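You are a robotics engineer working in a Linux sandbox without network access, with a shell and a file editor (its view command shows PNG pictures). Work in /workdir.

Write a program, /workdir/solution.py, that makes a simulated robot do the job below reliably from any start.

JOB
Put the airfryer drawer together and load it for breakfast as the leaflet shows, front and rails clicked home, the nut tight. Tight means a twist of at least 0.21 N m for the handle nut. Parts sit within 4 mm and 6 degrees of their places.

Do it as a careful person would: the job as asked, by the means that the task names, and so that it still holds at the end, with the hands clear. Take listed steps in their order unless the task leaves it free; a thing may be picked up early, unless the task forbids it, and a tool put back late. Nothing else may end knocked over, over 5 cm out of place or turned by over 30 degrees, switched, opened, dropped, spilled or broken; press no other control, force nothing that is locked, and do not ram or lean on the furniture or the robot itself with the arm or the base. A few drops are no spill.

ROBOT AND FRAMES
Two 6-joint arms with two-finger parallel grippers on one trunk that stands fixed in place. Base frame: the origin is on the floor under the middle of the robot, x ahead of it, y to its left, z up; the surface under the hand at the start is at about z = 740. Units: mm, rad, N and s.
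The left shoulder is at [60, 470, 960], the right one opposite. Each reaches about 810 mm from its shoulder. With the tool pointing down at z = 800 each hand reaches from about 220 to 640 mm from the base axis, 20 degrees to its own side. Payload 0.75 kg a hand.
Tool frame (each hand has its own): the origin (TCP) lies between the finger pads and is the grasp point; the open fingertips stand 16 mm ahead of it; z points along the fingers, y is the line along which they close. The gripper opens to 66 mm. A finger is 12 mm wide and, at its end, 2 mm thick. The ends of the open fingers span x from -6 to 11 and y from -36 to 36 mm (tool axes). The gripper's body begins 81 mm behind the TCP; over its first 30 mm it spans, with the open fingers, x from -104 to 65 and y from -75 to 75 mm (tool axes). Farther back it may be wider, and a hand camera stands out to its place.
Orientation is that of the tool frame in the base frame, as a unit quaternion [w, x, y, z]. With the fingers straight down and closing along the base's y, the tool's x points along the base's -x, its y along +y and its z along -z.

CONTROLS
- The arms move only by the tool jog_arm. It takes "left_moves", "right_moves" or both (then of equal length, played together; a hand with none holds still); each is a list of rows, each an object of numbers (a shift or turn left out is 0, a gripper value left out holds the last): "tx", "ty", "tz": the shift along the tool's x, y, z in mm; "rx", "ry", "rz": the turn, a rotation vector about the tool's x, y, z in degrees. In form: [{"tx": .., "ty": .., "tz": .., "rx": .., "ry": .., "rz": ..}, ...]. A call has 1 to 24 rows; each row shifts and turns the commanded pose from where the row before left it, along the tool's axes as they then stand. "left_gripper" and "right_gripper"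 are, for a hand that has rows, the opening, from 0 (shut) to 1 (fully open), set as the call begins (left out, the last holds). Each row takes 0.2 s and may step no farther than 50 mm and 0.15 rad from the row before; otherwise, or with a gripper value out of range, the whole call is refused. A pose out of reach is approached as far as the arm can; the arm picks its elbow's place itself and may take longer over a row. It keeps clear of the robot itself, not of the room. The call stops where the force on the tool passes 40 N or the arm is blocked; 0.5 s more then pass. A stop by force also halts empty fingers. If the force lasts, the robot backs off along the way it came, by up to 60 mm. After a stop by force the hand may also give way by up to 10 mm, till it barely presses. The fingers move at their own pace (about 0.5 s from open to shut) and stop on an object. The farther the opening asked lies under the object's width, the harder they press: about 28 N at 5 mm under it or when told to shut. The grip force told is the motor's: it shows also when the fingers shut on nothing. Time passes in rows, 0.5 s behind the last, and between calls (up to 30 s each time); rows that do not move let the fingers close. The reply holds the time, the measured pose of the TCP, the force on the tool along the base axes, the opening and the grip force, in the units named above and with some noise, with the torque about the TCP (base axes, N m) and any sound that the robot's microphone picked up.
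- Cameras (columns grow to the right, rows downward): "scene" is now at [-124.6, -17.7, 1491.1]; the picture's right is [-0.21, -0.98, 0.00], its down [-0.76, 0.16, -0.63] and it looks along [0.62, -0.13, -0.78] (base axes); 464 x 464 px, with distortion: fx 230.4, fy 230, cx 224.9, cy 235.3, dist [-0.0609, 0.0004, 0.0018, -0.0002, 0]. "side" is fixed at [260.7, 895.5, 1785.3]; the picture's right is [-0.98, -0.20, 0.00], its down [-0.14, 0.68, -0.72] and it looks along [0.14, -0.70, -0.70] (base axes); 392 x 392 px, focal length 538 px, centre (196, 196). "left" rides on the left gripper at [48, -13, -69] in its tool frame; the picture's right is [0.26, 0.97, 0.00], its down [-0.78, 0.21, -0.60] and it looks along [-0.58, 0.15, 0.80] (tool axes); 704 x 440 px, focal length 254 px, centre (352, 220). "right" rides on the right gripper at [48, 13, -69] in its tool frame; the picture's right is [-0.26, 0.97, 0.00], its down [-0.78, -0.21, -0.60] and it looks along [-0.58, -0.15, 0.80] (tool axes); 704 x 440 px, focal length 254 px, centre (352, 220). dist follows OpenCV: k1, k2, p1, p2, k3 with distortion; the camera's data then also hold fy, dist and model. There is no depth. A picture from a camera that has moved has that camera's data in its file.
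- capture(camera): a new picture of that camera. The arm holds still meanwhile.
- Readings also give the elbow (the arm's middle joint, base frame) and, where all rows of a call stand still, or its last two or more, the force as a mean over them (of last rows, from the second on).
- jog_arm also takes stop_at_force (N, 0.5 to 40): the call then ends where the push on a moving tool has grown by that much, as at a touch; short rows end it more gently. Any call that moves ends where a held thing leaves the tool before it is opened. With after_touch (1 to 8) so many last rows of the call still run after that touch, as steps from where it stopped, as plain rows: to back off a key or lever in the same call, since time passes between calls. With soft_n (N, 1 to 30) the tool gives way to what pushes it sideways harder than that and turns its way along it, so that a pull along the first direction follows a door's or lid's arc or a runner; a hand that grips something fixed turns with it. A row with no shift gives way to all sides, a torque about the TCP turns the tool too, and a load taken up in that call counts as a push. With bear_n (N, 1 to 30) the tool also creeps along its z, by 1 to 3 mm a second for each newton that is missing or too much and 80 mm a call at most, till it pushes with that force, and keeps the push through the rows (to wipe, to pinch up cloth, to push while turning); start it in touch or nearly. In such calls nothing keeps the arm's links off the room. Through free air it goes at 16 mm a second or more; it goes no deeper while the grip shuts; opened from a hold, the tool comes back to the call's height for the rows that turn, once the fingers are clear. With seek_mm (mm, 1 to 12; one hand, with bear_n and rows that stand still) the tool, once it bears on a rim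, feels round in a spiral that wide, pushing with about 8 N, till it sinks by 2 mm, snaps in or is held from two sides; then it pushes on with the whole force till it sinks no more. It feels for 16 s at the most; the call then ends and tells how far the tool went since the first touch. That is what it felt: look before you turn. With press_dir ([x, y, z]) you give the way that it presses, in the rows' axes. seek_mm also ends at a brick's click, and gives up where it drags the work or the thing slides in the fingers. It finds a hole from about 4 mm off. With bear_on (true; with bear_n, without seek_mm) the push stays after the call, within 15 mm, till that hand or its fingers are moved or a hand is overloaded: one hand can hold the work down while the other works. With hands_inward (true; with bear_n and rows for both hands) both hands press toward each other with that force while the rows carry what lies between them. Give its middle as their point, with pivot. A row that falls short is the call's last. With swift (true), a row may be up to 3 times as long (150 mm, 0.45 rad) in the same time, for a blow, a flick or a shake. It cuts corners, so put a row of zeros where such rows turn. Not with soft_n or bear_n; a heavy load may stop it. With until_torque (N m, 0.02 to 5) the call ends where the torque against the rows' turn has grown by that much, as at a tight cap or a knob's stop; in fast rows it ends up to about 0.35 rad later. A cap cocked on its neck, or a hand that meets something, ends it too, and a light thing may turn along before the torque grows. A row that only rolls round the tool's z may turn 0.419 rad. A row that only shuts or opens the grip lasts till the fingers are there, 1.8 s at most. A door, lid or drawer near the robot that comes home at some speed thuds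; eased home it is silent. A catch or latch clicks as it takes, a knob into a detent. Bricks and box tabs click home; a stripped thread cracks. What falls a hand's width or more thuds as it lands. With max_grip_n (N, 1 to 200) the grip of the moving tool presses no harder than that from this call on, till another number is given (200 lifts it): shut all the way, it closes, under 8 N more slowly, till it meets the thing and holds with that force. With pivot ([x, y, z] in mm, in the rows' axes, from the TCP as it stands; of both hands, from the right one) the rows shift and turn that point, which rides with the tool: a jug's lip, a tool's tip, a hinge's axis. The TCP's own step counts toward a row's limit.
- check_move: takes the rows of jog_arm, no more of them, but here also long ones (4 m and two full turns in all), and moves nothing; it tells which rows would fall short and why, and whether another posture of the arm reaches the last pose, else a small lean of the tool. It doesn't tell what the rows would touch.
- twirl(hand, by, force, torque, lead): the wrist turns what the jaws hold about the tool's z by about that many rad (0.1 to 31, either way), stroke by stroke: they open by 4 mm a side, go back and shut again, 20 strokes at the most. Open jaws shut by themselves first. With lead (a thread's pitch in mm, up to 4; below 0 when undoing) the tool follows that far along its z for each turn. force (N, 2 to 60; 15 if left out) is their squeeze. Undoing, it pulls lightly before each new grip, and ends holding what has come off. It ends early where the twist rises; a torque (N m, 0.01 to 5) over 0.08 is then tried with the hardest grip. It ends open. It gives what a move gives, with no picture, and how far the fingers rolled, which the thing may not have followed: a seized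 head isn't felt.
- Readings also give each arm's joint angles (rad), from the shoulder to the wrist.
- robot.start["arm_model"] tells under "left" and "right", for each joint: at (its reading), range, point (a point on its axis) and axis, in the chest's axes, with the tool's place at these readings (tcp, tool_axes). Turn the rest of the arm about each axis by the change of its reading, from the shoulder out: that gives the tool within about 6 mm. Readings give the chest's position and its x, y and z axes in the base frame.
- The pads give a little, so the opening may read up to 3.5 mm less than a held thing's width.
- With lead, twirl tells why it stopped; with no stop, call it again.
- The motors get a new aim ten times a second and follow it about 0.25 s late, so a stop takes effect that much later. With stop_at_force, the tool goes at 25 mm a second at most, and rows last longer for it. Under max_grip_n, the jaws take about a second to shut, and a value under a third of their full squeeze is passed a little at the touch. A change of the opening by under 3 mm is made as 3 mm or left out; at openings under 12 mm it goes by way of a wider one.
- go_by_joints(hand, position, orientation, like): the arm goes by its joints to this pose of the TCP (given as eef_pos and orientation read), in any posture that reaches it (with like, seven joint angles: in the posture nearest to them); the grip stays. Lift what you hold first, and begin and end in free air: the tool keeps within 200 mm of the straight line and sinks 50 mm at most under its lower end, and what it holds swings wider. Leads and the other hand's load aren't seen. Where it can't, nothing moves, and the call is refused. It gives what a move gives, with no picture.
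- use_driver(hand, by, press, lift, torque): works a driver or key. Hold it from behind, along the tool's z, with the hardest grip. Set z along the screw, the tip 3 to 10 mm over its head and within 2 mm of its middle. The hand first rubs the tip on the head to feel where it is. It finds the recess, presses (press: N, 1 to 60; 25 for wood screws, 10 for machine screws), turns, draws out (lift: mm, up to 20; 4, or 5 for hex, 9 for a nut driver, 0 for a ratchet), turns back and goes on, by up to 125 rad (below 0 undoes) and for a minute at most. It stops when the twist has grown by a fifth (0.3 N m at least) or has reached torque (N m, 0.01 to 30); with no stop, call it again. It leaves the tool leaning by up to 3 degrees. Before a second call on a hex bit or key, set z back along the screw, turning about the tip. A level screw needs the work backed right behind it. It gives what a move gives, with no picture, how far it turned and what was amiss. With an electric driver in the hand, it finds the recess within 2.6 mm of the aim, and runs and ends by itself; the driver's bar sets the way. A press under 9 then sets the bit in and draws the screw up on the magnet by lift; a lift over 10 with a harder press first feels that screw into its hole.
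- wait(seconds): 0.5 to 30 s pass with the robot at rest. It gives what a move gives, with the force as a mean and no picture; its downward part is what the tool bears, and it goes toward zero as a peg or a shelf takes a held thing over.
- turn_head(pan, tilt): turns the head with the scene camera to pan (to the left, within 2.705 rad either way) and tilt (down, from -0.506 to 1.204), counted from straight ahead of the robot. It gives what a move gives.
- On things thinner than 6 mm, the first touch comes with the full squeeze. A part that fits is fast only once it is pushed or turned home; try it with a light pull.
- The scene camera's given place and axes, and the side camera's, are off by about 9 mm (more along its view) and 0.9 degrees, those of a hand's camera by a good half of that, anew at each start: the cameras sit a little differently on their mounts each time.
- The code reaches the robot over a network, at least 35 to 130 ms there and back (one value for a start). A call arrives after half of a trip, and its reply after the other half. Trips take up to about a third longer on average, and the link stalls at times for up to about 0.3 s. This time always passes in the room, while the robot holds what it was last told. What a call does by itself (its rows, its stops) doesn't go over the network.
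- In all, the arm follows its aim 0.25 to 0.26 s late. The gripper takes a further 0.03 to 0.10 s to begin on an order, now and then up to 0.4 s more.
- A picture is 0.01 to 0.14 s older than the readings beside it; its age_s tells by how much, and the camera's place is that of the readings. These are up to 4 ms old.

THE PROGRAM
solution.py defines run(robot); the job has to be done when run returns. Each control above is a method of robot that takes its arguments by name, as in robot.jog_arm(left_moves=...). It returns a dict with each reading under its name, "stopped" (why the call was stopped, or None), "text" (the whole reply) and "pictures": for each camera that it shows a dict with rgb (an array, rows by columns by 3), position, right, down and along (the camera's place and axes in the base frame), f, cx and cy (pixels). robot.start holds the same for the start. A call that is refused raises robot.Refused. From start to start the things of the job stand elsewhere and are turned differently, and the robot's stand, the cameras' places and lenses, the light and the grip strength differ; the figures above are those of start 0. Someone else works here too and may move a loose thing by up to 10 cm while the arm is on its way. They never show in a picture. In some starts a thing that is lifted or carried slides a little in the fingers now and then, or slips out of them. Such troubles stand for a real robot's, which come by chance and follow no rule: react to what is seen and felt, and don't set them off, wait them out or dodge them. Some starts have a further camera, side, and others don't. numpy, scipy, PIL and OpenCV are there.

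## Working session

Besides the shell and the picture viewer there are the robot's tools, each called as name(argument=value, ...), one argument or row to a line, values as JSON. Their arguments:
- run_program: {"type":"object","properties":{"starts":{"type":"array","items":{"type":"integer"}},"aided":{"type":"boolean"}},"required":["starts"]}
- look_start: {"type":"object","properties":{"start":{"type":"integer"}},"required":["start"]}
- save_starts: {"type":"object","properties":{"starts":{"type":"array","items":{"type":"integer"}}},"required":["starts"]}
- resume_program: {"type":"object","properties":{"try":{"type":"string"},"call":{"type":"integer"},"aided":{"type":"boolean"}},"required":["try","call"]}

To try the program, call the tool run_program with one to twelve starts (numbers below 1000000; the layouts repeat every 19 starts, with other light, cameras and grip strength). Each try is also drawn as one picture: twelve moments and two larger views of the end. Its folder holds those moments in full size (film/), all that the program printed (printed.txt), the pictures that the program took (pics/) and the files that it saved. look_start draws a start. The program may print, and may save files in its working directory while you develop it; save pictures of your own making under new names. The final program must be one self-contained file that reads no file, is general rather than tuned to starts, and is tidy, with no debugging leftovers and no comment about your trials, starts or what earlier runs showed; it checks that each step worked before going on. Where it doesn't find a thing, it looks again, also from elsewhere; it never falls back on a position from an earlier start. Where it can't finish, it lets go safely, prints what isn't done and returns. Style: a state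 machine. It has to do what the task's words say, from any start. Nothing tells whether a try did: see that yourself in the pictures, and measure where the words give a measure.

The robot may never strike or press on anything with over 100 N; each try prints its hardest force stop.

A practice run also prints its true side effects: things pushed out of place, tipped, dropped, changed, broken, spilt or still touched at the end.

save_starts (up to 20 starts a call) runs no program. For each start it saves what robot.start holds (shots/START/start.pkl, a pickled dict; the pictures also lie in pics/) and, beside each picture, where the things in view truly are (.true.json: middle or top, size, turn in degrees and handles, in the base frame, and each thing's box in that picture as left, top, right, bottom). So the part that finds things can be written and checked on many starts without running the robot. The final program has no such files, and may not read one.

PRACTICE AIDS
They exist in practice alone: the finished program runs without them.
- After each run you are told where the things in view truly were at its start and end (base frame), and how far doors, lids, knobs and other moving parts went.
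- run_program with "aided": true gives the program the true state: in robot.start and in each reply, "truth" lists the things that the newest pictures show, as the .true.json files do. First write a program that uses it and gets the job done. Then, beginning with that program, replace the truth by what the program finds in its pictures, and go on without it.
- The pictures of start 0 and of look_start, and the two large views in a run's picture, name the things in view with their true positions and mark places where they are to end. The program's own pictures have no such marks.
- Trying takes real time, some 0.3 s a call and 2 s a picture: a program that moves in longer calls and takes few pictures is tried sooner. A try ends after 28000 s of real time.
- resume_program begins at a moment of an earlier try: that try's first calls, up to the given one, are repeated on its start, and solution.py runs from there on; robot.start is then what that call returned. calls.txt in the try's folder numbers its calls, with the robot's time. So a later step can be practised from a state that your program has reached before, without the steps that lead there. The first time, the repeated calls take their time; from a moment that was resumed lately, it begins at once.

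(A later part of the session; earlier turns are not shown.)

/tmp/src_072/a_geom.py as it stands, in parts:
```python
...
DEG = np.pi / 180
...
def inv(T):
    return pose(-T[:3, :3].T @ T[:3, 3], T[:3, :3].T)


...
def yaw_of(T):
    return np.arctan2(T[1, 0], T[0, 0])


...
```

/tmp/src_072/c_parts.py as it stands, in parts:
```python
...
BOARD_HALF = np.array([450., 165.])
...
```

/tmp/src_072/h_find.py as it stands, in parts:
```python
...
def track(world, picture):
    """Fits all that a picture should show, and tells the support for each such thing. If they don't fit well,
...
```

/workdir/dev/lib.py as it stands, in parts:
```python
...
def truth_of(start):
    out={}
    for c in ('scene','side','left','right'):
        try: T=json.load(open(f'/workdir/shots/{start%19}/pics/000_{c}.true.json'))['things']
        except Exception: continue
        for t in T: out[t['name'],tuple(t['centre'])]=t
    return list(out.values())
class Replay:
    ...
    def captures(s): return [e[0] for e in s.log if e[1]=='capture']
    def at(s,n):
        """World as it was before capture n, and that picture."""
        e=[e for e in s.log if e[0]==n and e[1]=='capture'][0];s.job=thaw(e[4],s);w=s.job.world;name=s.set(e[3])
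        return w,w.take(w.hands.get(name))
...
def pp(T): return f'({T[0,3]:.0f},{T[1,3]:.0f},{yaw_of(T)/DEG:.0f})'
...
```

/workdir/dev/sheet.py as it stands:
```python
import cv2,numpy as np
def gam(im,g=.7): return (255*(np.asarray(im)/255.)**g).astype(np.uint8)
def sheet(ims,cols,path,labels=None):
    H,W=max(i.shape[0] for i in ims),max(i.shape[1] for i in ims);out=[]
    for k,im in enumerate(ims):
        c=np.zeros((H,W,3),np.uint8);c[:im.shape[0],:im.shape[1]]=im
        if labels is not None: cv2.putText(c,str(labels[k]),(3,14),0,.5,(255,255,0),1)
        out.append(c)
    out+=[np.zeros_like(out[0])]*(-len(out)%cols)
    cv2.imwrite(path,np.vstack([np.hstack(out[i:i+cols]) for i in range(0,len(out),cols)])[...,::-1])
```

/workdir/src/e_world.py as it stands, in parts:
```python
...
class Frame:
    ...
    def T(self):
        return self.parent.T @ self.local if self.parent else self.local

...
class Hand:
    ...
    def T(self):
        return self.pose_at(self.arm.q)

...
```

```bash
cd /workdir; cat src/m_job.py | tail -n +421; cat src/k_plan.py
```

```text
        cost, worker, grasp = min(options, key=lambda option: option[0])
        if np.isfinite(cost):
            self.active = worker
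            worker.mate.park()
            worker.approach(handle, grasp, handle.T)
            worker.draw_straight(grasp)
        return self.decide

    def pull_up(self):
        """Goes on with firm strokes until the nut has borne its twist in a row of them."""
        worker, world = self.active, self.world
        worker.centre_on_nut(self.nut_way)
        if self.handle_askew(4.3 * DEG):
            return self.slacken
        self.twists.append(worker.stroke(self.nut_way, True))
        self.strokes += 1
        world.nut_tight = len(self.twists) >= 14 and np.median(self.twists[-7:]) > NUT_TIGHT
        if not world.nut_tight and self.strokes < MOST_STROKES:
            return self.pull_up
        worker.withdraw()
        self.arranged, self.reluctance = False, SECOND_DRAG - 2
        return self.decide

    # the end, and trouble

    def inspect(self):
        """Looks over the loaded drawer from above, and takes up again what doesn't sit in its place."""
        world, worker = self.world, self.nearest(self.world.pan.middle)[0]
        worker.mate.park()
        self.inspections += 1
        for spit in world.spits:
            spit.loosen(spread((1., 3., .5), .5))
        worker.look_into_pan(1.)
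        for part in (world.plate, *world.moulds, *world.spits):
            if part in worker.seen and worker.seen[part].amount > 25:
                part.doubted = worker.share(part) < .4
                part.seated = self.sits(part) and not part.doubted
        return self.decide if self.next_part() and self.inspections < 4 else self.finish

    def recover(self):
        """Gets the hands clear of whatever they were at; a part that is still held stays so, unless it binds
        or has slid right over where it lay."""
        for worker in self.workers.values():
            if worker is self.active or (self.active and worker.watching):
                worker.hand.shunned.append(worker.hand.T)
        self.active = None
        for worker in self.workers.values():
            hand, part = worker.hand, worker.hand.held
            if part is self.world.pan:
                worker.put_down()
                part.doubted = True
            elif part:
                worker.check_hold()
                if self.world.binds(part):
                    return self.release
                if part.slid and part.came_from is not None and np.hypot(*(part.T - part.came_from)[:2, 3]) < 20:
                    worker.leave()
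                    return self.recover
                worker.rise(or_leave=True)
            elif not self.world.clear(hand.bodies(), self.world.obstacles(but=[hand]), 25):
                worker.withdraw(50.)
        return self.decide

    def finish(self):
        """Sets down what is still held, takes the hands clear, and tells what isn't done."""
        world = self.world
        for worker in self.workers.values():
            if worker.hand.held:
                    self.plan = plan_clearing(world, worker.hand.held, [world.pan.T])
                    if self.plan and not self.plan.second:
                        self.set_down()
                if worker.hand.held:
                    worker.feel_down()
                    worker.put_down()
                worker.park()
        left = [part.name for part in world.leaflet if not part.seated] + ['tightening the nut'] * (not world.nut_tight)
        left += ['straightening the handle'] * int(world.handle.seated and abs(yaw_of(world.handle.local)) > 6 * DEG)
        print('Not done: ' + ', '.join(left) if left else 'The drawer is put together and loaded.')
        return None


def run(robot):
    job = Job(robot)
    while job.state:
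        job.step()
# ---------------------------------------------------------------- planning how a part gets to its place

REGRASP, STANDOFF = 3., 85.
FAN = np.array([rz(a)[:2, 0] for a in np.arange(16) * np.pi / 8], np.float32)


class Plan:
    """A hand takes a part with a grasp, perhaps passes it on at a meeting, and it ends at target."""

    def __init__(self, cost, part, hand, grasp, twin, target, meeting=None, second=None):
        self.cost, self.part, self.hand, self.grasp, self.start = cost, part, hand, grasp, part.T @ twin
        self.target, self.meeting, self.second, self.final = target, meeting, second, False


def cheapest(*plans):
    return min((plan for plan in plans if plan), key=lambda plan: plan.cost, default=None)


def in_order(costs, most):
    """The indices of the lowest finite costs, the lowest first."""
    order = np.argsort(costs, axis=None)[:most]
    return zip(*np.unravel_index(order[np.isfinite(costs.ravel()[order])], costs.shape))


def efforts(hand, grasps, poses, rise, taking=False):
    """For each pose of a part and each grasp, how awkward it is to hold or take the part there, and so high above."""
    T = np.asarray(poses)[:, None] @ np.array([grasp.take if taking else grasp.T for grasp in grasps])
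    costs, near = np.full(T.shape[:2], np.inf), hand.arm.stretch(T) < REACH
    costs[near] = strain(hand, T[near])
    if rise:
        costs[near] += np.where(np.isfinite(strain(hand, lifted(T[near], rise))), 0, np.inf)
    return costs


def try_seats(world):
    """Notes for each seat the cost of each grasp, by the room that the parts before it leave to the fingers."""
    near = [(world.pan.shape, np.eye(4))]
    for part in world.leaflet:
        T, costs = part.seat.on(np.eye(4)), []
        for grasp in GRASPS[part.kind.name]:
            room = min(least_gap(hand_bodies(backed(T @ grasp.T, way), grasp.release), near, 6., 1.) for way in (0, 25))
            costs.append(grasp.cost + (6 - room) / 4 if grasp.seats and room >= 1 else np.inf)
        part.seat.costs = np.array(costs)
        near.append((part.shape, T))


def seating_efforts(hand, part, seats, chosen=True):
    """For each pose of its seat and each chosen grasp, how awkward it is to put a part in."""
    grasps, usable = GRASPS[part.kind.name], np.flatnonzero(np.isfinite(part.seat.costs) & chosen)
    costs = np.full((len(seats), len(grasps)), np.inf)
    costs[:, usable] = efforts(hand, [grasps[g] for g in usable], seats, part.seat.entry + 22)
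    return costs + part.seat.costs


def tightness(world, hand, part, T, grasp, near, taking=False):
    """A cost for how little room the fingers have to take or leave a part at T; infinite if there is none."""
    room, tool, width = (6., T @ grasp.take, grasp.opening) if taking else (6., T @ grasp.T, grasp.release)
    near = near + [(other.shape, T @ inv(part.T) @ other.T) for other in world.things if other.rides_on(part)]
    for way in (0, 25, 55, STANDOFF) if taking else (0, 25, 55):
        bodies = hand.bodies(backed(tool, way), width)
        room = least_gap(bodies, near, room, .5)
        if room < .5 or not world.clear(bodies, [(world.board.shape, world.board.T)] + [(part.shape, T)] * (not grasp.inside), .2):
            return np.inf
    return (6 - room) / 4


def neighbours(world, part):
    return world.obstacles(but=(part, world.board), hands=())


def takes(world, part, hand):
    """For each grasp, the cost of taking a part from where it lies, and the twin of its pose that serves best."""
    grasps, twins, known, near = GRASPS[part.kind.name], part.kind.twins, {}, neighbours(world, part)
    if part.carried:
        return np.array([0 if grasp is hand.grasp else np.inf for grasp in grasps]), twins[:1] * len(grasps)
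    costs = .5 * efforts(hand, grasps, part.T @ np.array(twins), 35, taking=True)
    for k, g in zip(*np.nonzero(np.isfinite(costs))):
        key = np.round(twins[k] @ grasps[g].take + .0123, 2).tobytes()
        if key not in known:
            known[key] = tightness(world, hand, part, part.T @ twins[k], grasps[g], near, taking=True)
        costs[k, g] += known[key]
    return costs.min(0), [twins[k] for k in costs.argmin(0)]


def plan_direct(world, part, starts, targets, ends):
    """The best way for one hand; starts holds what takes tells, and ends the costs by target and grasp, for each hand."""
    grasps, near, best = GRASPS[part.kind.name], neighbours(world, part), None
    for hand, (costs, twins) in starts.items():
        total = costs + ends[hand]
        for t, g in in_order(total, 250):
            if best and total[t, g] >= best.cost:
                break
            cost = total[t, g] + tightness(world, hand, part, targets[t], grasps[g], near)
            if np.isfinite(cost):
                best = cheapest(best, Plan(cost, part, hand, grasps[g], twins[g], targets[t]))
    return best


def meetings(part):
    """Poses of a part in the air between the hands."""
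    return np.array([pose((x, 0, 960), rz(yaw * DEG) @ ry(pitch * DEG) @ rx(roll * DEG)) @ pose(-part.kind.middle)
                     for x in (330, 400) for yaw in range(0, 360, 30) for pitch in (-25, 0, 25) for roll in range(0, 360, 45)])


def plan_handover(world, part, starts, targets, ends):
    """The best way on which one hand passes a part to the other."""
    grasps, places, near, best = GRASPS[part.kind.name], meetings(part), neighbours(world, part), None
    there = {hand: efforts(hand, grasps, places, 0) for hand in world.hands.values()}
    tips, wrists = np.array([(grasp.point, apply(grasp.T, (-20, 0, -100))) for grasp in grasps]).swapaxes(0, 1)
    crowded = (np.linalg.norm(tips - tips[:, None], axis=2) < 30) | (np.linalg.norm(wrists - wrists[:, None], axis=2) < 155)
    for giver, (costs, twins) in starts.items():
        taker = world.other(giver)
        giving, taking = there[giver] + costs, there[taker] + ends[taker].min(0) + REGRASP
        pairs = np.array([(column[:, None] + taking).min(0) for column in giving.T])
        for a, b in in_order(np.where(crowded, np.inf, pairs), 1500):
            if best and pairs[a, b] >= best.cost:
                break
            first, second = grasps[a], grasps[b]
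            place = places[np.argmin(giving[:, a] + taking[:, b])]
            if all(least_gap(giver.bodies(backed(place @ first.T, one), first.opening),
                             taker.bodies(backed(place @ second.T, other), second.opening), 12, 12) >= 12
                   for one, other in ((0, 0), (0, 30), (30, 0))):
                for t, in in_order(ends[taker][:, b], 10):
                    cost = (pairs[a, b] + ends[taker][t, b] - ends[taker][:, b].min()
                            + tightness(world, taker, part, targets[t], second, near))
                    if np.isfinite(cost):
                        best = cheapest(best, Plan(cost, part, giver, first, twins[a], targets[t], place, second))
    return best


def plan_way(world, part, starts, targets, ends):
    plan = plan_direct(world, part, starts, targets, ends)
    if part.kind.passable and not (part.slid and part.carried) and (plan is None or plan.cost > REGRASP + 1):
        plan = cheapest(plan, plan_handover(world, part, starts, targets, ends))
    return plan


def ground(corners, step=12.):
    """Points all over the ground that lies under a convex body."""
    rim = cv2.convexHull(corners[:, :2].astype(np.float32))[:, 0].astype(float)
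    edge = np.vstack([np.linspace(a, b, int(np.linalg.norm(b - a) / step) + 2)[:-1] for a, b in zip(rim, np.roll(rim, -1, 0))])
    points = np.vstack([edge.mean(0) + (edge - edge.mean(0)) * share for share in (1, .66, .33)])
    return points[np.unique(np.round(points / step * 2), axis=0, return_index=True)[1]]


def grounds(world, but):
    """The ground that each loose part takes up, and the rack."""
    taken = {part: ground(apply(part.T, part.shape.all)) for part in world.parts
             if part.found and part is not but and not part.rides_on(but) and not part.carried}
    taken[world.board] = ground(apply(world.board.T, np.vstack(world.board.shape.corners[1:])))
    return taken


def ground_gaps(corners, poses, points):
    """How far the ground under a convex body keeps from points, in each of many upright poses."""
    reach = (corners[:, :2] @ FAN.T).max(0).astype(np.float32)
    gaps = []
    for T in np.array_split(poses, len(poses) * len(points) // 20000 + 1):
        local = ((points - T[:, None, :2, 3]) @ T[:, :2, :2]).astype(np.float32)
        gaps.append((np.tensordot(FAN, local, (1, 2)) - reach[:, None, None]).max(0).min(1))
    return np.concatenate(gaps)


def free_spots(world, part, reserved):
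    """Upright poses of a part on each half of the board, clear of the others and of reserved ground, and a cost for each."""
    B, taken = world.board.T, [reserved, *grounds(world, part).values()]
    corners = .75 * box(*np.c_[part.shape.low, part.shape.high].ravel())
    spots = [(part.came_from, 8.)] if part.carried and part.came_from is not None else []
    for half in (1, -1):
        draws, found = world.rng.uniform((0, -1, -1), 1, (2500, 3)) * [half * BOARD_HALF[0], BOARD_HALF[1], np.pi], []
        for scatter in (1., .5, 0.):
            seen_as = nudged(part.kind.rests[0][0], np.c_[draws[:, :2], np.zeros((len(draws), 3)), draws[:, 2]])
            on_board = corners @ seen_as[:, :2, :3].transpose(0, 2, 1) + seen_as[:, None, :2, 3]
            usable = np.all(np.abs(on_board) < BOARD_HALF - 10, (1, 2)) & ((B @ seen_as)[:, 0, 3] < 630)
            draws, poses = draws[usable], B @ seen_as[usable]
            room = np.min([ground_gaps(part.shape.all, poses, points) for points in taken], 0)
            found += [(T, np.square(max(0, 45 - gap) / 18)) for T, gap in zip(poses, room) if gap > 12]
            if len(found) > 150:
                break
            best = draws[distinct(draws * [1, 1, part.shape.radius], room, 30, 40)]
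            draws = np.repeat(best, 25, 0) + world.rng.normal(size=(25 * len(best), 3)) * scatter * [15, 15, .25]
        spots += sorted(found, key=lambda spot: spot[1])[:220]
    return np.array([T for T, _ in spots]), np.array([cost for _, cost in spots])


def plan_aside(world, part, starts, seatings, reserved, station):
    """The best way to set a part down upright where it is out of the way, and easily taken once the pan is at its station."""
    spots, costs = free_spots(world, part, reserved)
    if not len(spots):
        return None
    grasps, hands = GRASPS[part.kind.name], list(starts)
    there = {hand: .5 * efforts(hand, grasps, spots, 35) for hand in hands}
    by_detour = min(each.min() for each in seatings.values()) + 2 * REGRASP if part.detours < 2 else np.inf
    onward = np.array([there[hand] + np.minimum(seatings[hand], by_detour) for hand in hands])
    near = [(world.pan.shape, station)] + [(other.shape, other.seat.on(station)) for other in world.leaflet[:world.leaflet.index(part)][:2]]
    for k, spot in enumerate(spots):
        costs[k] += next((onward[h, k, g] for h, g in in_order(onward[:, k], 8)
                          if least_gap(hands[h].bodies(spot @ grasps[g].take, grasps[g].opening), near, 12., 12.) >= 12), np.inf)
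    from_above = [grasp.cost if grasp.T[2, 2] < -.3 else np.inf for grasp in grasps]
    return plan_way(world, part, starts, spots, {hand: there[hand] + from_above + costs[:, None] for hand in hands})


def on_its_face(part):
    return part.kind.name == 'front' and part.parent is None and part.T[2, 0] < -.9


def rocking(T):
    """The poses of a front that lies on its face at T as it is rocked back over the edge of its boss."""
    edge, heading = np.array([37.5, 0, 22.5]), rz(np.arctan2(-T[0, 1], T[1, 1]))
    foot = np.r_[apply(T, edge)[:2], apply(T, KINDS['front'].shape.all)[:, 2].min()]
    return [T] + [pose(foot, heading @ ry(tilt * DEG)) @ pose(-edge) for tilt in range(90, 49, -10)]


def sliding(T):
    """The poses of a front that lies on its face at T as it is pushed along by its foot."""
    return [pose(way * T[:3, 2] * [1, 1, 0]) @ T for way in range(0, 51, 10)]


def poking(T, poke):
    """The poses of the tool whose fingertips rock it or push it so."""
    steps = rocking(T) if poke in ROCKS else sliding(T)
    return np.array([pose(apply(step, poke.point) - apply(T, poke.point)) @ backed(T @ poke.T, 6) for step in steps])


def plan_poking(world, front):
    """The best way to rock back a front that lies on its face, where no grasp takes it, or else to give it room for that."""
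    near = neighbours(world, front)
    for pokes, end in ((ROCKS, rocking(front.T)[-1]), (SHOVES, sliding(front.T)[-1])):
        if front.detours < 6 and least_gap([(front.shape, end)], near, 6., 6.) >= 6:
            plans = [Plan(poke.cost + strain(hand, tools).max(), front, hand, poke, np.eye(4), end)
                     for hand in world.hands.values() for poke in pokes for tools in [poking(front.T, poke)]
                     if all(world.clear(hand.bodies(T, 0.), near, 6.) for T in tools)]
            plan = cheapest(*(plan for plan in plans if np.isfinite(plan.cost)))
            if plan:
                return plan
    return None


def plan_clearing(world, part, way, wanted=()):
    """The best way to take a part out of the way on which the pan is to be dragged, and off other ground that is wanted."""
    if on_its_face(part):
        return plan_poking(world, part)
    starts = {hand: takes(world, part, hand) for hand in world.hands.values()}
    seatings = {hand: np.minimum(seating_efforts(hand, part, [part.seat.on(way[-1])]), 20) for hand in starts}
    reserved = np.vstack([ground(apply(T, world.pan.shape.all), 25) for T in way] + [drawer_ground(way[-1], part), *wanted])
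    return plan_aside(world, part, starts, seatings, reserved, way[-1])


def plan_fitting(world, part):
    """The best way to put a part into its seat, or else somewhere from where it can be put there."""
    if on_its_face(part):
        return plan_poking(world, part)
    starts, near = {hand: takes(world, part, hand) for hand in world.hands.values()}, neighbours(world, part)
    seatings = {hand: seating_efforts(hand, part, [part.seat.T]) for hand in starts}
    for hand, costs in seatings.items():
        for g in np.flatnonzero(np.isfinite(costs)):
            costs[0, g] += np.inf if np.isinf(tightness(world, hand, part, part.seat.T, GRASPS[part.kind.name][g], near)) else 0
    plan = (plan_direct if world.binds(part) else plan_way)(world, part, starts, [part.seat.T], seatings)
    if plan:
        plan.final = True
    awkward = plan is None or plan.cost > REGRASP + min(costs.min() for costs in seatings.values()) + 1
    if awkward and part.detours < 6 and not world.binds(part):
        detour = plan_aside(world, part, starts, seatings, drawer_ground(world.pan.T, part), world.pan.T)
        if detour:
            detour.cost += REGRASP + 2 * part.detours
        plan = cheapest(plan, detour)
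    return plan


def plan_making_room(world, part):
    """The best way to take away one of the nearest loose parts without which there would be a way for this one."""
    others = [other for other in world.parts if other.found and other.parent is None and other.detours < 4
              and other not in (part, world.pan, *world.spits)]
    plan, hidden = None, []
    for other in sorted(others, key=lambda other: np.linalg.norm(other.middle - part.middle)):
        hidden.append(other)
        other.found = False
        plan = plan_fitting(world, part)
        if plan:
            break
    for other in hidden:
        other.found = True
    if plan is None:
        return None
    wanted = [ground(apply(T, part.shape.all)) for T in (plan.start, plan.target)]
    hidden.sort(key=lambda other: ground_gaps(other.shape.all, other.T[None], np.vstack(wanted))[0])
    return next(filter(None, (plan_clearing(world, other, [world.pan.T], wanted) for other in hidden[:3])), None)


# ---------------------------------------------------------------- planning where the pan goes

DRAWER = np.vstack([box(-95, 118, -85, 85, 0, 1), box(118, 222, -20, 20, 0, 1)])
STRIDE, SWING, FIRST_DRAG, SECOND_DRAG = 20., 15 * DEG, 1.2, 14.
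CLEARING = {'rail': 1., 'mould': 2., 'nut': 2., 'handle': 2.5, 'front': 9., 'plate': 5., 'spit': 30., 'board': 99.}
DETOUR = {'rail': .5, 'mould': 3., 'nut': 3., 'handle': 3., 'front': 4., 'plate': 8., 'spit': 6.}


def elbow_room(part):
    """How far a loose part should lie from the drawer."""
    return 42. if part.kind.name == 'rail' else 16.


def drawer_ground(T, part):
    """The ground on which a part is not to be put with the drawer at T."""
    return ground(apply(T, (DRAWER[:, None] + np.c_[FAN, np.zeros(len(FAN))] * (elbow_room(part) - 8)).reshape(-1, 3)))


def nut_grips(seat):
    """The two poses of the tool from which the nut is turned, with the fingers clear of the front."""
    return np.array([seat @ pose((0, 0, 13), rz(a) @ DOWN) @ pose(-PAD * UP) for a in (np.pi, 0)])


def fitting_costs(world, part, poses):
    """How awkward it would be to put a part in with the pan in each of many poses, with one grasp or by a detour."""
    seats, least, direct, anyhow = part.seat.on(poses), part.seat.costs.min(), [], []
    hands = sorted(world.hands.values(), key=lambda hand: np.linalg.norm(hand.arm.shoulder - part.middle))
    all_round = part.kind.period == 0 or not part.found
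    for hand in hands[:1] if all_round else hands:
        taking = np.where(part.seat.costs < least + 1.05, 0, np.inf) if all_round else takes(world, part, hand)[0]
        seating = seating_efforts(hand, part, seats, np.isfinite(taking) | (part.seat.costs < least + 1.05))
        direct.append((taking + seating).min(1))
        anyhow.append(seating.min(1))
    return np.minimum(np.min(direct, 0), np.min(anyhow, 0) + DETOUR[part.kind.name] * (1 + part.stuck)) - least


def station_costs(world, poses):
    """How awkward the work that is left would be with the pan in each of many poses. It may be dragged on before it is loaded."""
    building, costs = (sum((np.minimum(fitting_costs(world, part, poses), 25 * (1 + part.stuck)) * (1.5 if part.seat.feel else 1)
                            for part in parts if not part.seated), np.zeros(len(poses)))
                       for parts in (world.leaflet[:3], world.leaflet[3:]))
    if not world.nut_tight:
        grips = nut_grips(world.nut.seat.on(poses))
        turning = np.min([strain(hand, grips).min(0) for hand in world.hands.values()], 0)
        costs = np.minimum(costs, costs.min() + SECOND_DRAG + (costs - costs.min()) / 20) + building + np.minimum(turning, 30)
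    seen_as = inv(world.board.T) @ poses
    pressed = np.array([(112, 0, 0), (-70, 78, 0), (70, 78, 0), (-70, -78, 0), (70, -78, 0)])[:, None]
    beyond = np.abs(np.sum(seen_as[:, :2, :3] * pressed[:, None], -1) + seen_as[:, :2, 3]) - BOARD_HALF
    return costs + np.maximum(beyond.max((0, 2)) + 4, 0) / 3


def plan_drag(world, fixed, reluctance, hemmed=None):
    """The way on which the pan is best dragged to where both hands can work in it, or else away from a part that it
    hems in, and the parts that are in that way."""
    pan, start = world.pan, world.pan.T
    origin = np.r_[start[:2, 3], yaw_of(start)]
    xs = range(min(0, int((355 - origin[0]) / STRIDE)), max(3, int((520 - origin[0]) / STRIDE) + 1))
    ys = range(min(-3, int((-160 - origin[1]) / STRIDE)), max(3, int((160 - origin[1]) / STRIDE)) + 1)
    nodes = list(itertools.product(xs, ys, range(24)))
    index, places = {node: k for k, node in enumerate(nodes)}, origin + np.array(nodes) * [STRIDE, STRIDE, SWING]
    poses = nudged(pose((0, 0, BOARD_TOP)), np.c_[places[:, :2], np.zeros((len(nodes), 3)), places[:, 2]])
    first, taken = index[0, 0, 0], grounds(world, pan)
    body = np.vstack([apply(inv(start) @ thing.T, thing.shape.all) for thing in world.things if thing is pan or thing.rides_on(pan)])
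    gone = np.linalg.norm(places[:, :2] - origin[:2], axis=1) + 100 * np.abs(wrap(places[:, 2] - origin[2]))
    gaps = np.array([ground_gaps(body, poses, points) for points in taken.values()])
    blocked, narrow = gaps < np.minimum(16, gaps[:, first, None] - 1 + .05 * gone), np.clip(1 - gaps / 36, 0, 1)
    behind = np.max((inv(world.board.T) @ poses)[:, 1] @ np.c_[body, np.ones(len(body))].T, 1)
    allowed = (behind < max(behind[first] + 5, BOARD_HALF[1] + 40)) & (places[:, 0] < max(origin[0], 600) + 1)
    if hemmed:
        stations = np.flatnonzero(gaps[list(taken).index(hemmed)] > 55)
        endings, crowded = dict.fromkeys(stations, 0.), dict(zip(stations, blocked[:, stations].T))
    else:
        stations = np.flatnonzero((places[:, 0] < 480) & (np.abs(places[:, 1]) < 100) | (np.arange(len(nodes)) == first))
        endings = dict(zip(stations, station_costs(world, poses[stations])))
        crowded = dict(zip(stations, np.array([ground_gaps(DRAWER, poses[stations], points) < elbow_room(thing)
                                               for thing, points in taken.items()]).T))
    prices = np.array([CLEARING['board' if thing in (*fixed, hemmed) else thing.kind.name] for thing in taken])
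    queue, reached, best = [(0., first, first, np.zeros(len(taken), bool))], {}, (np.inf, first, np.zeros(len(taken), bool))
    offers = {first: 0.}
    while queue and queue[0][0] < best[0]:
        cost, k, before, moved = heapq.heappop(queue)
        if k in reached:
            continue
        reached[k] = before
        if k in endings:
            total = cost + endings[k] + prices @ (crowded[k] & ~moved)
            best = (total, k, moved | crowded[k]) if total < best[0] else best
        for step in itertools.product((-1, 0, 1), repeat=3):
            n = index.get((nodes[k][0] + step[0], nodes[k][1] + step[1], (nodes[k][2] + step[2]) % 24))
            if n is not None and n not in reached and allowed[n]:
                far = 1 + max(0, places[n, 0] - 450) / 80
                offer = (cost + .04 * np.hypot(step[0], step[1]) + .07 * far * abs(step[2]) + reluctance * (k == first)
                         + prices @ (blocked[:, n] & ~moved) + .15 * narrow[:, n] @ ~moved)
                if offer < offers.get(n, np.inf):
                    offers[n] = offer
                    heapq.heappush(queue, (offer, n, k, moved | blocked[:, n]))
    way = [best[1]]
    while way[-1] != first:
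        way.append(reached[way[-1]])
    blockers = [thing for thing, moved in zip(taken, best[2]) if moved and thing not in (*fixed, hemmed)]
    return poses[way[::-1]], sorted(blockers, key=lambda thing: -CLEARING[thing.kind.name])


def hems_in(T, part):
    """Whether the pan at T leaves the fingers little room beside a part."""
    return ground_gaps(KINDS['pan'].shape.all, T[None], ground(apply(part.T, part.shape.all)))[0] < 42


def plan_pull(world, way):
    """The hand and the grasp that take the pan farthest along its way, and the part of the way that they cover."""
    pan, near, options = world.pan, neighbours(world, world.pan), []
    for hand in world.hands.values():
        grasps = GRASPS['pan']
        costs = efforts(hand, grasps, way, 5) + [grasp.cost for grasp in grasps]
        costs[0, np.isinf(efforts(hand, grasps, way[:1], 35)[0])] = np.inf
        rolls = hand.arm.solve(way[:, None] @ np.array([grasp.T for grasp in grasps]))
        costs[1:][np.abs(np.diff(rolls, axis=0)).max(2) > .8] = np.inf
        worst = np.maximum.accumulate(costs)
        merits = .5 * worst - np.arange(len(way))[:, None] * 4 / len(way)
        for k, g in in_order(merits[1:], 400):
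            options.append((merits[k + 1, g], len(options), hand, grasps[g], k + 2))
    for _, _, hand, grasp, n in sorted(options):
        if all(np.isfinite(tightness(world, hand, pan, T, grasp, near, taking=True)) for T in way[:n]):
            return hand, grasp, way[1:n]
    raise Trouble('neither hand can get hold of the pan')
```

```bash
cd /workdir/dev; cat lib.py; cat show.py | head -40; cat pics.py; sed -n 124,136p ../runs/072_start513/calls.txt | cut -c1-260
```

```text
import glob,sys,pickle,time,json
sys.path.insert(0,'/workdir/dev')
for _f in sorted(glob.glob('/workdir/src/*.py')): exec(compile(open(_f).read(),_f,'exec'),globals())
from sheet import sheet,gam
np.set_printoptions(precision=2,suppress=True,linewidth=170)
def overlay(w,pic,z=1,ctr=None,size=None,g=.7,fingers=False,things=None):
    im=gam(pic.rgb,g);size=size or tuple(int(v*z) for v in pic.size);ctr=pic.size/2-.5 if ctr is None else ctr;o=np.array(size)/2-.5-z*np.array(ctr)
    im=cv2.warpAffine(im,np.array([[z,0,o[0]],[0,z,o[1]]],float),size,flags=cv2.INTER_CUBIC);C=inv(pic.camera.T)
    for t in (w.things if things is None else things):
        e=w.in_view(pic,t)
        if not len(e): continue
        for p in pic.project(apply(C@t.T,e.point)): cv2.circle(im,tuple(((p*z+o)*16).astype(int)),12,(0,255,0),-1,cv2.LINE_AA,4)
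    if fingers:
        for h in w.hands.values():
            if h.camera is pic.camera:
                for s,T in h.bodies()[:2]:
                    X=apply(C@T,s.skin)
                    for p in pic.project(X[X[:,2]>5]): cv2.circle(im,tuple((np.clip(p*z+o,-99,3000)*16).astype(int)),12,(255,0,255),-1,cv2.LINE_AA,4)
    return im
exec(open('/workdir/dev/t_log.py').read())
np.set_printoptions(precision=2,suppress=True,linewidth=170)
def folder(tag): return sorted(glob.glob(f'/workdir/runs/*{tag}'))[-1]
def load(tag):
    f=open(folder(tag)+'/log.pk','rb');L=[]
    while True:
        try: L.append(pickle.load(f))
        except Exception: return L
def truth_of(start):
    out={}
    for c in ('scene','side','left','right'):
        try: T=json.load(open(f'/workdir/shots/{start%19}/pics/000_{c}.true.json'))['things']
        except Exception: continue
        for t in T: out[t['name'],tuple(t['centre'])]=t
    return list(out.values())
class Replay:
    Refused=ValueError
    def __init__(s,tag): s.log=load(tag);s.start=s.log[0][3];s.k=0
    def set(s,r): s.r=dict(r,pictures={k:dict(v,rgb=cv2.imdecode(v['rgb'],1)) for k,v in r['pictures'].items()});return list(r['pictures'])[0]
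    def until_capture(s,w):
        while True:
            s.k+=1
            if s.k>=len(s.log): return None
            n,c,a,r,S=s.log[s.k]
            if c=='capture': return s.set(r)
            for a in w.rig.arms.values(): a.read(r)
    def capture(s,camera): return s.r
    def captures(s): return [e[0] for e in s.log if e[1]=='capture']
    def at(s,n):
        """World as it was before capture n, and that picture."""
        e=[e for e in s.log if e[0]==n and e[1]=='capture'][0];s.job=thaw(e[4],s);w=s.job.world;name=s.set(e[3])
        return w,w.take(w.hands.get(name))
def state(tag,n):
    R=Replay(tag);return thaw(open(folder(tag)+f'/state_{n}.pk','rb').read(),R),R
def pp(T): return f'({T[0,3]:.0f},{T[1,3]:.0f},{yaw_of(T)/DEG:.0f})'
def true_at(R,n,name):
    return [(e[0],t['centre'],t['yaw'],t['tilt']) for e in R.log if e[0]==n for t in e[3].get('truth',[]) if t['name']==TN[name]]
"""show.py tag n n ... : pictures with the state after tracking them (-b: before, -r raw, -z=part: zoom on the part)"""
from lib import *
a=[x for x in sys.argv[2:] if not x.startswith('-')];R=Replay(sys.argv[1]);C=R.captures();ims=[];lab=[]
Z=[x[3:] for x in sys.argv if x.startswith('-z=')]
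if not a: print(C);sys.exit()
for n in map(int,a):
    n=max(c for c in C if c<=n);w,p=R.at(n)
    if '-b' not in sys.argv: seen=track(w,p);print(n,' '.join(f'{t.name}:{v.share:.2f}/{v.amount:.0f}' for t,v in seen.items()))
    things=[] if '-r' in sys.argv else None
    if Z:
        t=R.job.plan.part if Z[0]=='plan' else getattr(w,Z[0]);X=apply(inv(p.camera.T),t.middle);z=np.clip(130/(t.shape.radius*254/X[2]),1,4)
        ims.append(overlay(w,p,z,p.project(X),(470,340),g=.6,things=things))
    else: ims.append(overlay(w,p,1.,g=.6,things=things))
    lab.append(n)
sheet(ims,3 if Z else 2,'/workdir/view/s.png',lab)
"""pics.py tag from to [step] [cols] : contact sheet of the program's own pictures"""
import sys,glob,os,cv2,numpy as np
d=sorted(glob.glob(f'/workdir/runs/*{sys.argv[1]}'))[-1];a,b=int(sys.argv[2]),int(sys.argv[3]);st=int(sys.argv[4]) if len(sys.argv)>4 else 1;c=int(sys.argv[5]) if len(sys.argv)>5 else 4
fs=sorted(((int(os.path.basename(f).split('_')[0]),f) for f in glob.glob(d+'/pics/*.png')));fs=[f for f in fs if a<=f[0]<=b][::st]
W=1500//c;H=W*440//704;ims=[]
for n,f in fs:
    im=(255*(cv2.resize(cv2.imread(f),(W,H),interpolation=cv2.INTER_AREA)/255.)**.7).astype(np.uint8);cv2.putText(im,os.path.basename(f)[:-4],(3,14),0,.5,(0,255,255),1);ims.append(im)
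ims+=[np.zeros_like(ims[0])]*(-len(ims)%c)
cv2.imwrite('/workdir/view/s.png',np.vstack([np.hstack(ims[i:i+c]) for i in range(0,len(ims),c)]));print([n for n,_ in fs])
124 278.2 s jog_arm
125 279.4 s jog_arm
126 279.6 s capture
127 283.1 s jog_arm
128 283.2 s capture
129 285.5 s jog_arm
130 285.6 s capture
131 287.8 s jog_arm
132 288.9 s jog_arm
133 291.3 s jog_arm
134 291.4 s capture
135 293.6 s jog_arm
136 297.6 s jog_arm
```

```bash
cd /workdir/dev; export OMP_NUM_THREADS=1 OPENBLAS_NUM_THREADS=1 PYTHONPATH=.:$PYTHONPATH; python3 show.py 072_start513 128 130 134 137; cat > tmp.py <<'E'
from lib import *
R=Replay('072_start513')
for n,c,a,r,S in R.log:
    if 126<=n<=134:
        print(n,c,{k:(v if not isinstance(v,list) else len(v)) for k,v in a.items()}, np.round(r['right_eef_pos'],1), r['right_grip_width'], np.round(r['right_wrist_force'],1), r.get('stopped'), r['text'][-100:] if 'sound' in r['text'] or 'thud' in r['text'] else '')
for n in (128,130,134):
    w,p=R.at(n);track(w,p);part=R.job.plan.part
    print(n,part.T, '\n', w.hands['right'].T, R.job.plan.target, w.board.T)
E
python3 tmp.py; sed -n '/def grip/,/def roll/p' ../src/d_arm.py; grep -n "rail" ../src/c_parts.py ../src/j_grasp.py | cut -c1-200
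```

```text
128 board:0.82/20 spit:0.75/26 spit:0.57/16 rail:0.73/133
130 spit:0.65/11 spit:0.77/17 rail:0.72/133
134 board:0.83/18 front:0.78/29 plate:0.76/7 spit:0.78/24 spit:0.77/29 rail:0.41/124
137 board:0.84/56 pan:0.79/41 front:0.78/81 nut:0.82/9 spit:0.81/20 spit:0.81/32 spit:0.82/11 handle:0.83/25 rail:0.45/78
    def grip(self, width, squeeze=200., rows=({'tz': 0},), **how):
        return self.jog(list(rows), **{self.side + '_gripper': float(np.clip(width / OPEN, 0, 1))}, max_grip_n=squeeze, **how)

    def roll(self, width, squeeze, wait, angle, steps, **how):
../src/c_parts.py:52:def rail_shape():
../src/c_parts.py:123:        self.passable = name in ('front', 'handle', 'rail', 'spit')
../src/c_parts.py:143:    Kind('rail', rail_shape(), [(x, 0, 9) for x in (-70, -35, 0, 35, 70)], [(UPRIGHT, 180), (rx(90 * DEG), 360)]),
../src/j_grasp.py:48:    'rail': (pinches([(x, 0, 11) for x in (0, -40, 40)], [EY], 11., 16, cost=lambda p: abs(p[0]) / 25, leans=.3)Traceback (most recent call last):
  File "/workdir/dev/tmp.py", line 5, in <module>
    print(n,c,{k:(v if not isinstance(v,list) else len(v)) for k,v in a.items()}, np.round(r['right_eef_pos'],1), r['right_grip_width'], np.round(r['right_wrist_force'],1), r.get('stopped'), r['text'][-100:] if 'sound' in r['text'] or 'thud' in r['text'] else '')
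                                                                                           ~^^^^^^^^^^^^^^^^^
KeyError: 'right_eef_pos'
```

View /workdir/view/s.png

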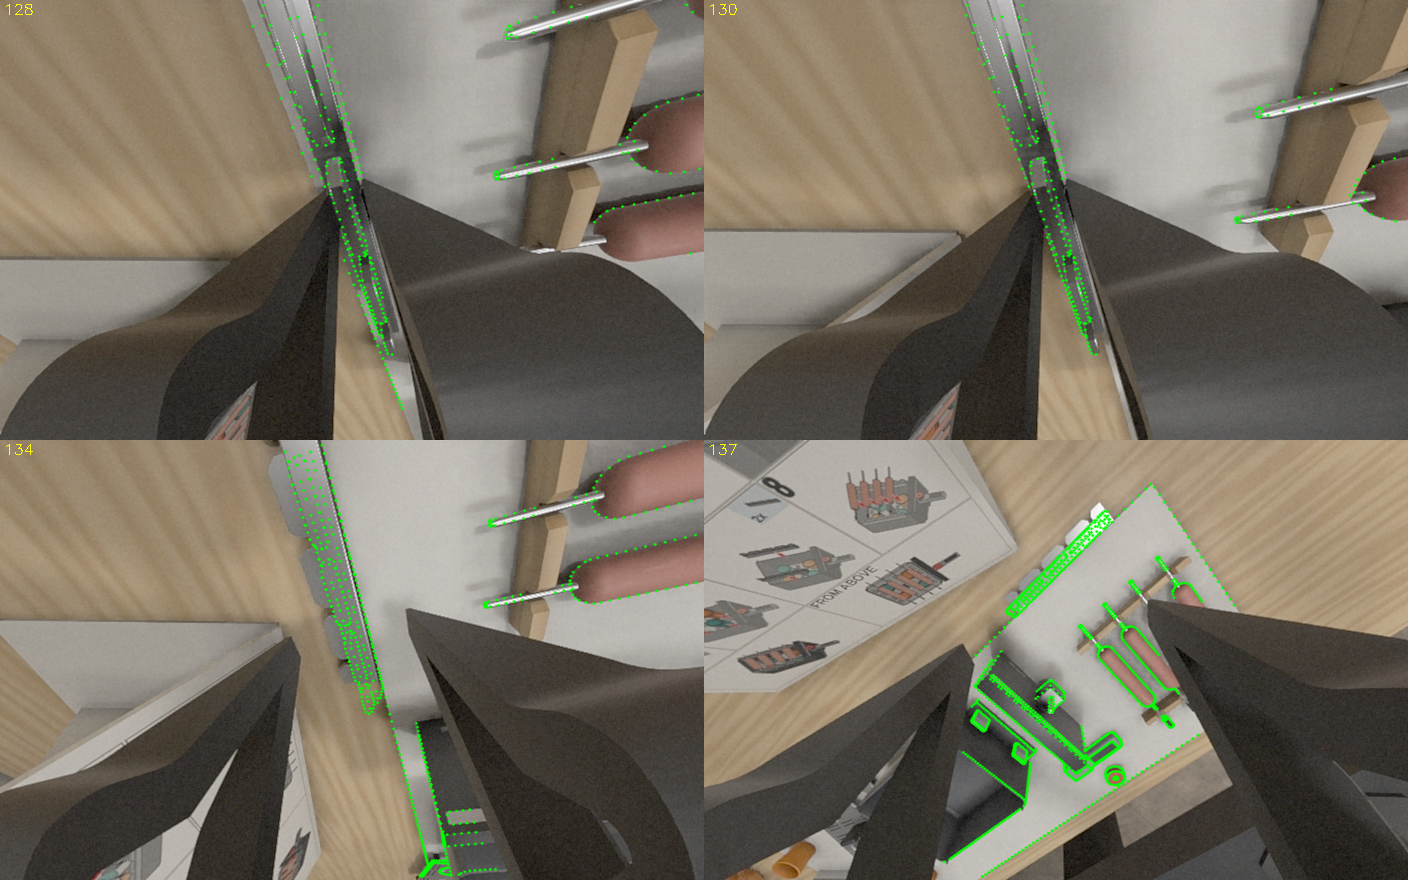

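```bash
cd /workdir/dev; export OMP_NUM_THREADS=1 OPENBLAS_NUM_THREADS=1 PYTHONPATH=.:$PYTHONPATH; cat > tmp.py <<'E'
from lib import *
R=Replay('072_start513')
print(BOARD_HALF)
for n in [c for c in R.captures() if 60<=c<=137]:
    w,p=R.at(n);track(w,p);pl=R.job.plan
    if pl is None: continue
    part=pl.part;Bi=inv(w.board.T)
    print(n,p.camera is w.hands['right'].camera,part.name,'board',pp(w.board.T),'target',pp(pl.target),'t in board',np.round((Bi@pl.target)[:3,3]),round(yaw_of(Bi@pl.target)/DEG),'part in board',np.round((Bi@part.T)[:3,3]), 'hand off',np.round((w.hands['right'].T[:3,3]-w.hands['right'].arm.T[:3,3]),1) if hasattr(w.hands['right'].arm,'T') else '')
print([ (t['name'],t['centre'],t.get('yaw')) for t in truth_of(513) if 'board' in t['name'] or 'rack' in t['name']])
E
python3 tmp.py; cat ../src/e_world.py | head -150
```

```text
[450. 165.]
63 False orange mould board (463,-104,-89) target (584,299,-10) t in board [-401.  130.    0.] 79 part in board [-400.  130.   -0.] hand off 
66 False rail board (463,-104,-89) target (474,285,-131) t in board [-389.   20.    0.] -42 part in board [-20. -75.  -0.] hand off 
68 False rail board (463,-104,-89) target (474,285,-131) t in board [-389.   20.    0.] -42 part in board [-19. -75.  -0.] hand off 
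78 False rail board (463,-104,-89) target (474,285,-131) t in board [-389.   20.    0.] -42 part in board [-19. -76.  28.] hand off 
81 False rail board (463,-104,-89) target (474,285,-131) t in board [-389.   20.    0.] -42 part in board [-384.   23.   29.] hand off 
83 False rail board (462,-104,-89) target (474,285,-131) t in board [-389.   20.    0.] -42 part in board [-387.   21.    9.] hand off 
87 False rail board (463,-104,-89) target (474,285,-131) t in board [-389.   20.    0.] -42 part in board [-390.   18.   -0.] hand off 
91 False rail board (462,-104,-89) target (619,-432,91) t in board [331. 149.  -0.] 180 part in board [  -5. -131.    5.] hand off 
93 False rail board (462,-104,-89) target (619,-432,91) t in board [331. 149.  -0.] 180 part in board [  -5. -131.    5.] hand off 
103 False rail board (462,-104,-89) target (619,-432,91) t in board [331. 149.  -0.] 180 part in board [  -6. -133.   31.] hand off 
105 False rail board (462,-104,-89) target (619,-432,91) t in board [331. 149.  -0.] 180 part in board [-114. -132.  205.] hand off 
109 True rail board (462,-104,-89) target (619,-432,91) t in board [331. 149.  -0.] 180 part in board [-115. -133.  204.] hand off 
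111 True rail board (462,-104,-89) target (619,-432,91) t in board [331. 149.  -0.] 180 part in board [-116. -133.  204.] hand off 
123 True rail board (462,-104,-89) target (619,-432,91) t in board [331. 149.  -0.] 180 part in board [322.  29. 412.] hand off 
126 True rail board (462,-104,-89) target (619,-432,91) t in board [331. 149.  -0.] 180 part in board [320. 162.  41.] hand off 
128 True rail board (448,-119,-89) target (619,-432,91) t in board [316. 164.  -0.] 180 part in board [333. 150.   9.] hand off 
130 True rail board (447,-121,-89) target (619,-432,91) t in board [315. 163.  -0.] 180 part in board [316. 164.   8.] hand off 
134 True rail board (448,-120,-89) target (619,-432,91) t in board [315. 164.  -0.] -180 part in board [311. 170.  -0.] hand off 
137 True rail board (448,-121,-89) target (619,-432,91) t in board [314. 165.  -0.] -180 part in board [310. 171.  -1.] hand off 
[('white kitchen board', [440.0, -120.0, 755.0], -90.0)]
# ---------------------------------------------------------------- what is known: one Kalman filter over arms, cameras and parts

CENTRE = np.array([450., 0., 800.])


def spread(shift, turn):
    """Standard deviations of a nudge: mm and degrees, each as one number or three."""
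    return np.r_[np.broadcast_to(shift, 3), np.broadcast_to(turn, 3) * DEG]


def hinged(sigma, lever):
    """The errors of a pose whose origin lies at lever from the point about which it may have turned."""
    return np.block([[np.eye(3), -skew(lever)], [np.zeros((3, 3)), np.eye(3)]]) * sigma


def twist(origin, R=np.eye(3)):
    """Turns a nudge about origin, along the axes R, into the same motion about CENTRE along the base's axes."""
    return np.block([[R, skew(origin - CENTRE) @ R], [np.zeros((3, 3)), R]])


class Filter:
    """The errors of all frames as one vector, and its covariance."""

    def __init__(self):
        self.x, self.P = np.zeros(0), np.zeros((0, 0))

    def claim(self, sigma):
        n = len(self.x)
        self.x, self.P = np.pad(self.x, (0, len(sigma))), np.pad(self.P, (0, len(sigma)))
        block = slice(n, len(self.x))
        self.reset(block, sigma)
        return block

    def reset(self, block, sigma):
        self.x[block] = self.P[block] = self.P[:, block] = 0
        self.loosen(block, sigma)

    def loosen(self, block, sigma):
        """sigma holds standard deviations, or is a matrix with one independent error in each column."""
        self.P[block, block] += sigma @ sigma.T if np.ndim(sigma) == 2 else np.diag(np.square(sigma))

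    def fade(self, block, keep, sigma):
        self.x[block] *= keep
        self.P[block] *= keep
        self.P[:, block] *= keep
        self.loosen(block, sigma * np.sqrt(1 - keep ** 2))


class Frame:
    """A pose that is fixed, within some error, in its parent's frame or else in the room."""

    def __init__(self, known, T, sigma, parent=None):
        self.known, self.block = known, known.claim(sigma)
        self.nominal, self.parent = T, parent

    def put(self, T, sigma, parent=None):
        self.nominal, self.parent = T, parent
        self.known.reset(self.block, sigma)

    def loosen(self, sigma):
        self.known.loosen(self.block, sigma)

    @property
    def local(self):
        return nudge(self.nominal, self.known.x[self.block])

    @property
    def T(self):
        return self.parent.T @ self.local if self.parent else self.local

    def rides_on(self, other):
        return self.parent is other or (isinstance(self.parent, Frame) and self.parent.rides_on(other))

    @property
    def carried(self):
        return isinstance(self.parent, Hand) or (self.parent is not None and self.parent.carried)

    def motion(self):
        """How the frame moves about CENTRE with each entry of the filter's vector."""
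        G = self.parent.motion() if self.parent else np.zeros((6, len(self.known.x)))
        G[:, self.block] += twist(self.T[:3, 3], self.parent.T[:3, :3] if self.parent else np.eye(3))
        return G


class Camera(Frame):
    white = np.full(3, 150.)


class Hand:
    """Where an arm's tool truly is: its joints have offsets and give under their load, and a rest changes as it moves."""

    DRIFT = spread(2.2, .45)

    def __init__(self, known, arm):
        self.known, self.arm, self.last, self.parent = known, arm, arm.q, None
        self.held, self.grasp, self.sightings, self.shunned = None, None, 0, []
        self.offset = known.claim(np.array([1.2, 1.5, 1.5, 2.2, 2.2, 2.8]) * DEG)
        self.give = known.claim(np.array([.02, .5, .4, .3, .4, .2]) * DEG)
        self.drift = known.claim(self.DRIFT)
        right, down = [-.256 * arm.sign, .9667, 0], [-.7757, -.2054 * arm.sign, -.5967]
        self.mount = pose((47.8, 12.6 * arm.sign, -69.3), square_up(np.c_[right, down, np.cross(right, down)]))
        self.camera = Camera(known, self.mount, spread(5., .4), self)

    def see(self, C):
        """Takes the arm's present place from its camera's, whose offset from the tool's reading it learns meanwhile."""
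        if self.arm.fresh:
            self.sightings += 1
            self.mount = blend(self.mount, inv(self.arm.forward(self.arm.q)) @ C, 1 / min(self.sightings, 30))
        self.arm.q, self.arm.fresh = self.arm.solve(C @ inv(self.mount)), False

    def load(self, q):
        """Each joint's load by the arm's weight, about 1 at the most."""
        T, axes, points = self.arm.chain(q)
        weight = apply(T, (-5, 0, -100))
        return np.sum(np.cross(weight - points, -UP) * axes, 1) / [500, 500, 400, 100, 100, 10]

    def error(self, q):
        return self.known.x[self.offset] + self.known.x[self.give] * self.load(q)

    def pose_at(self, q):
        return nudge(self.arm.forward(q + self.error(q)), self.known.x[self.drift])

    def joints_for(self, T, near=None):
        """The readings at which the tool is truly at T."""
        q = self.arm.solve(nudge(T, -self.known.x[self.drift]), near)
        return q - self.error(q)

    @property
    def T(self):
        return self.pose_at(self.arm.q)

    def motion(self):
        T, axes, points = self.arm.chain(self.arm.q)
        G = np.zeros((6, len(self.known.x)))
        G[:, self.offset] = np.c_[np.cross(axes, CENTRE - points), axes].T
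        G[:, self.give] = G[:, self.offset] * self.load(self.arm.q)
        G[:, self.drift] = twist(T[:3, 3])
        return G

    def loosen(self, sigma):
        self.known.loosen(self.drift, sigma)

    def catch_up(self, unsure=0.):
        """Forgets some of the changing error, by how far the joints have gone and by what else has happened."""
        gone = np.linalg.norm((self.arm.q - self.last) * [1, 1, 1, 1, 1, .5])
        self.known.fade(self.drift, np.exp(-gone ** 2 / 2 - gone / 12 - unsure - .003), self.DRIFT)
        self.last = self.arm.q

    def misgivings(self, T):
        """How much each of many poses is like those at which the hand has met trouble."""
```

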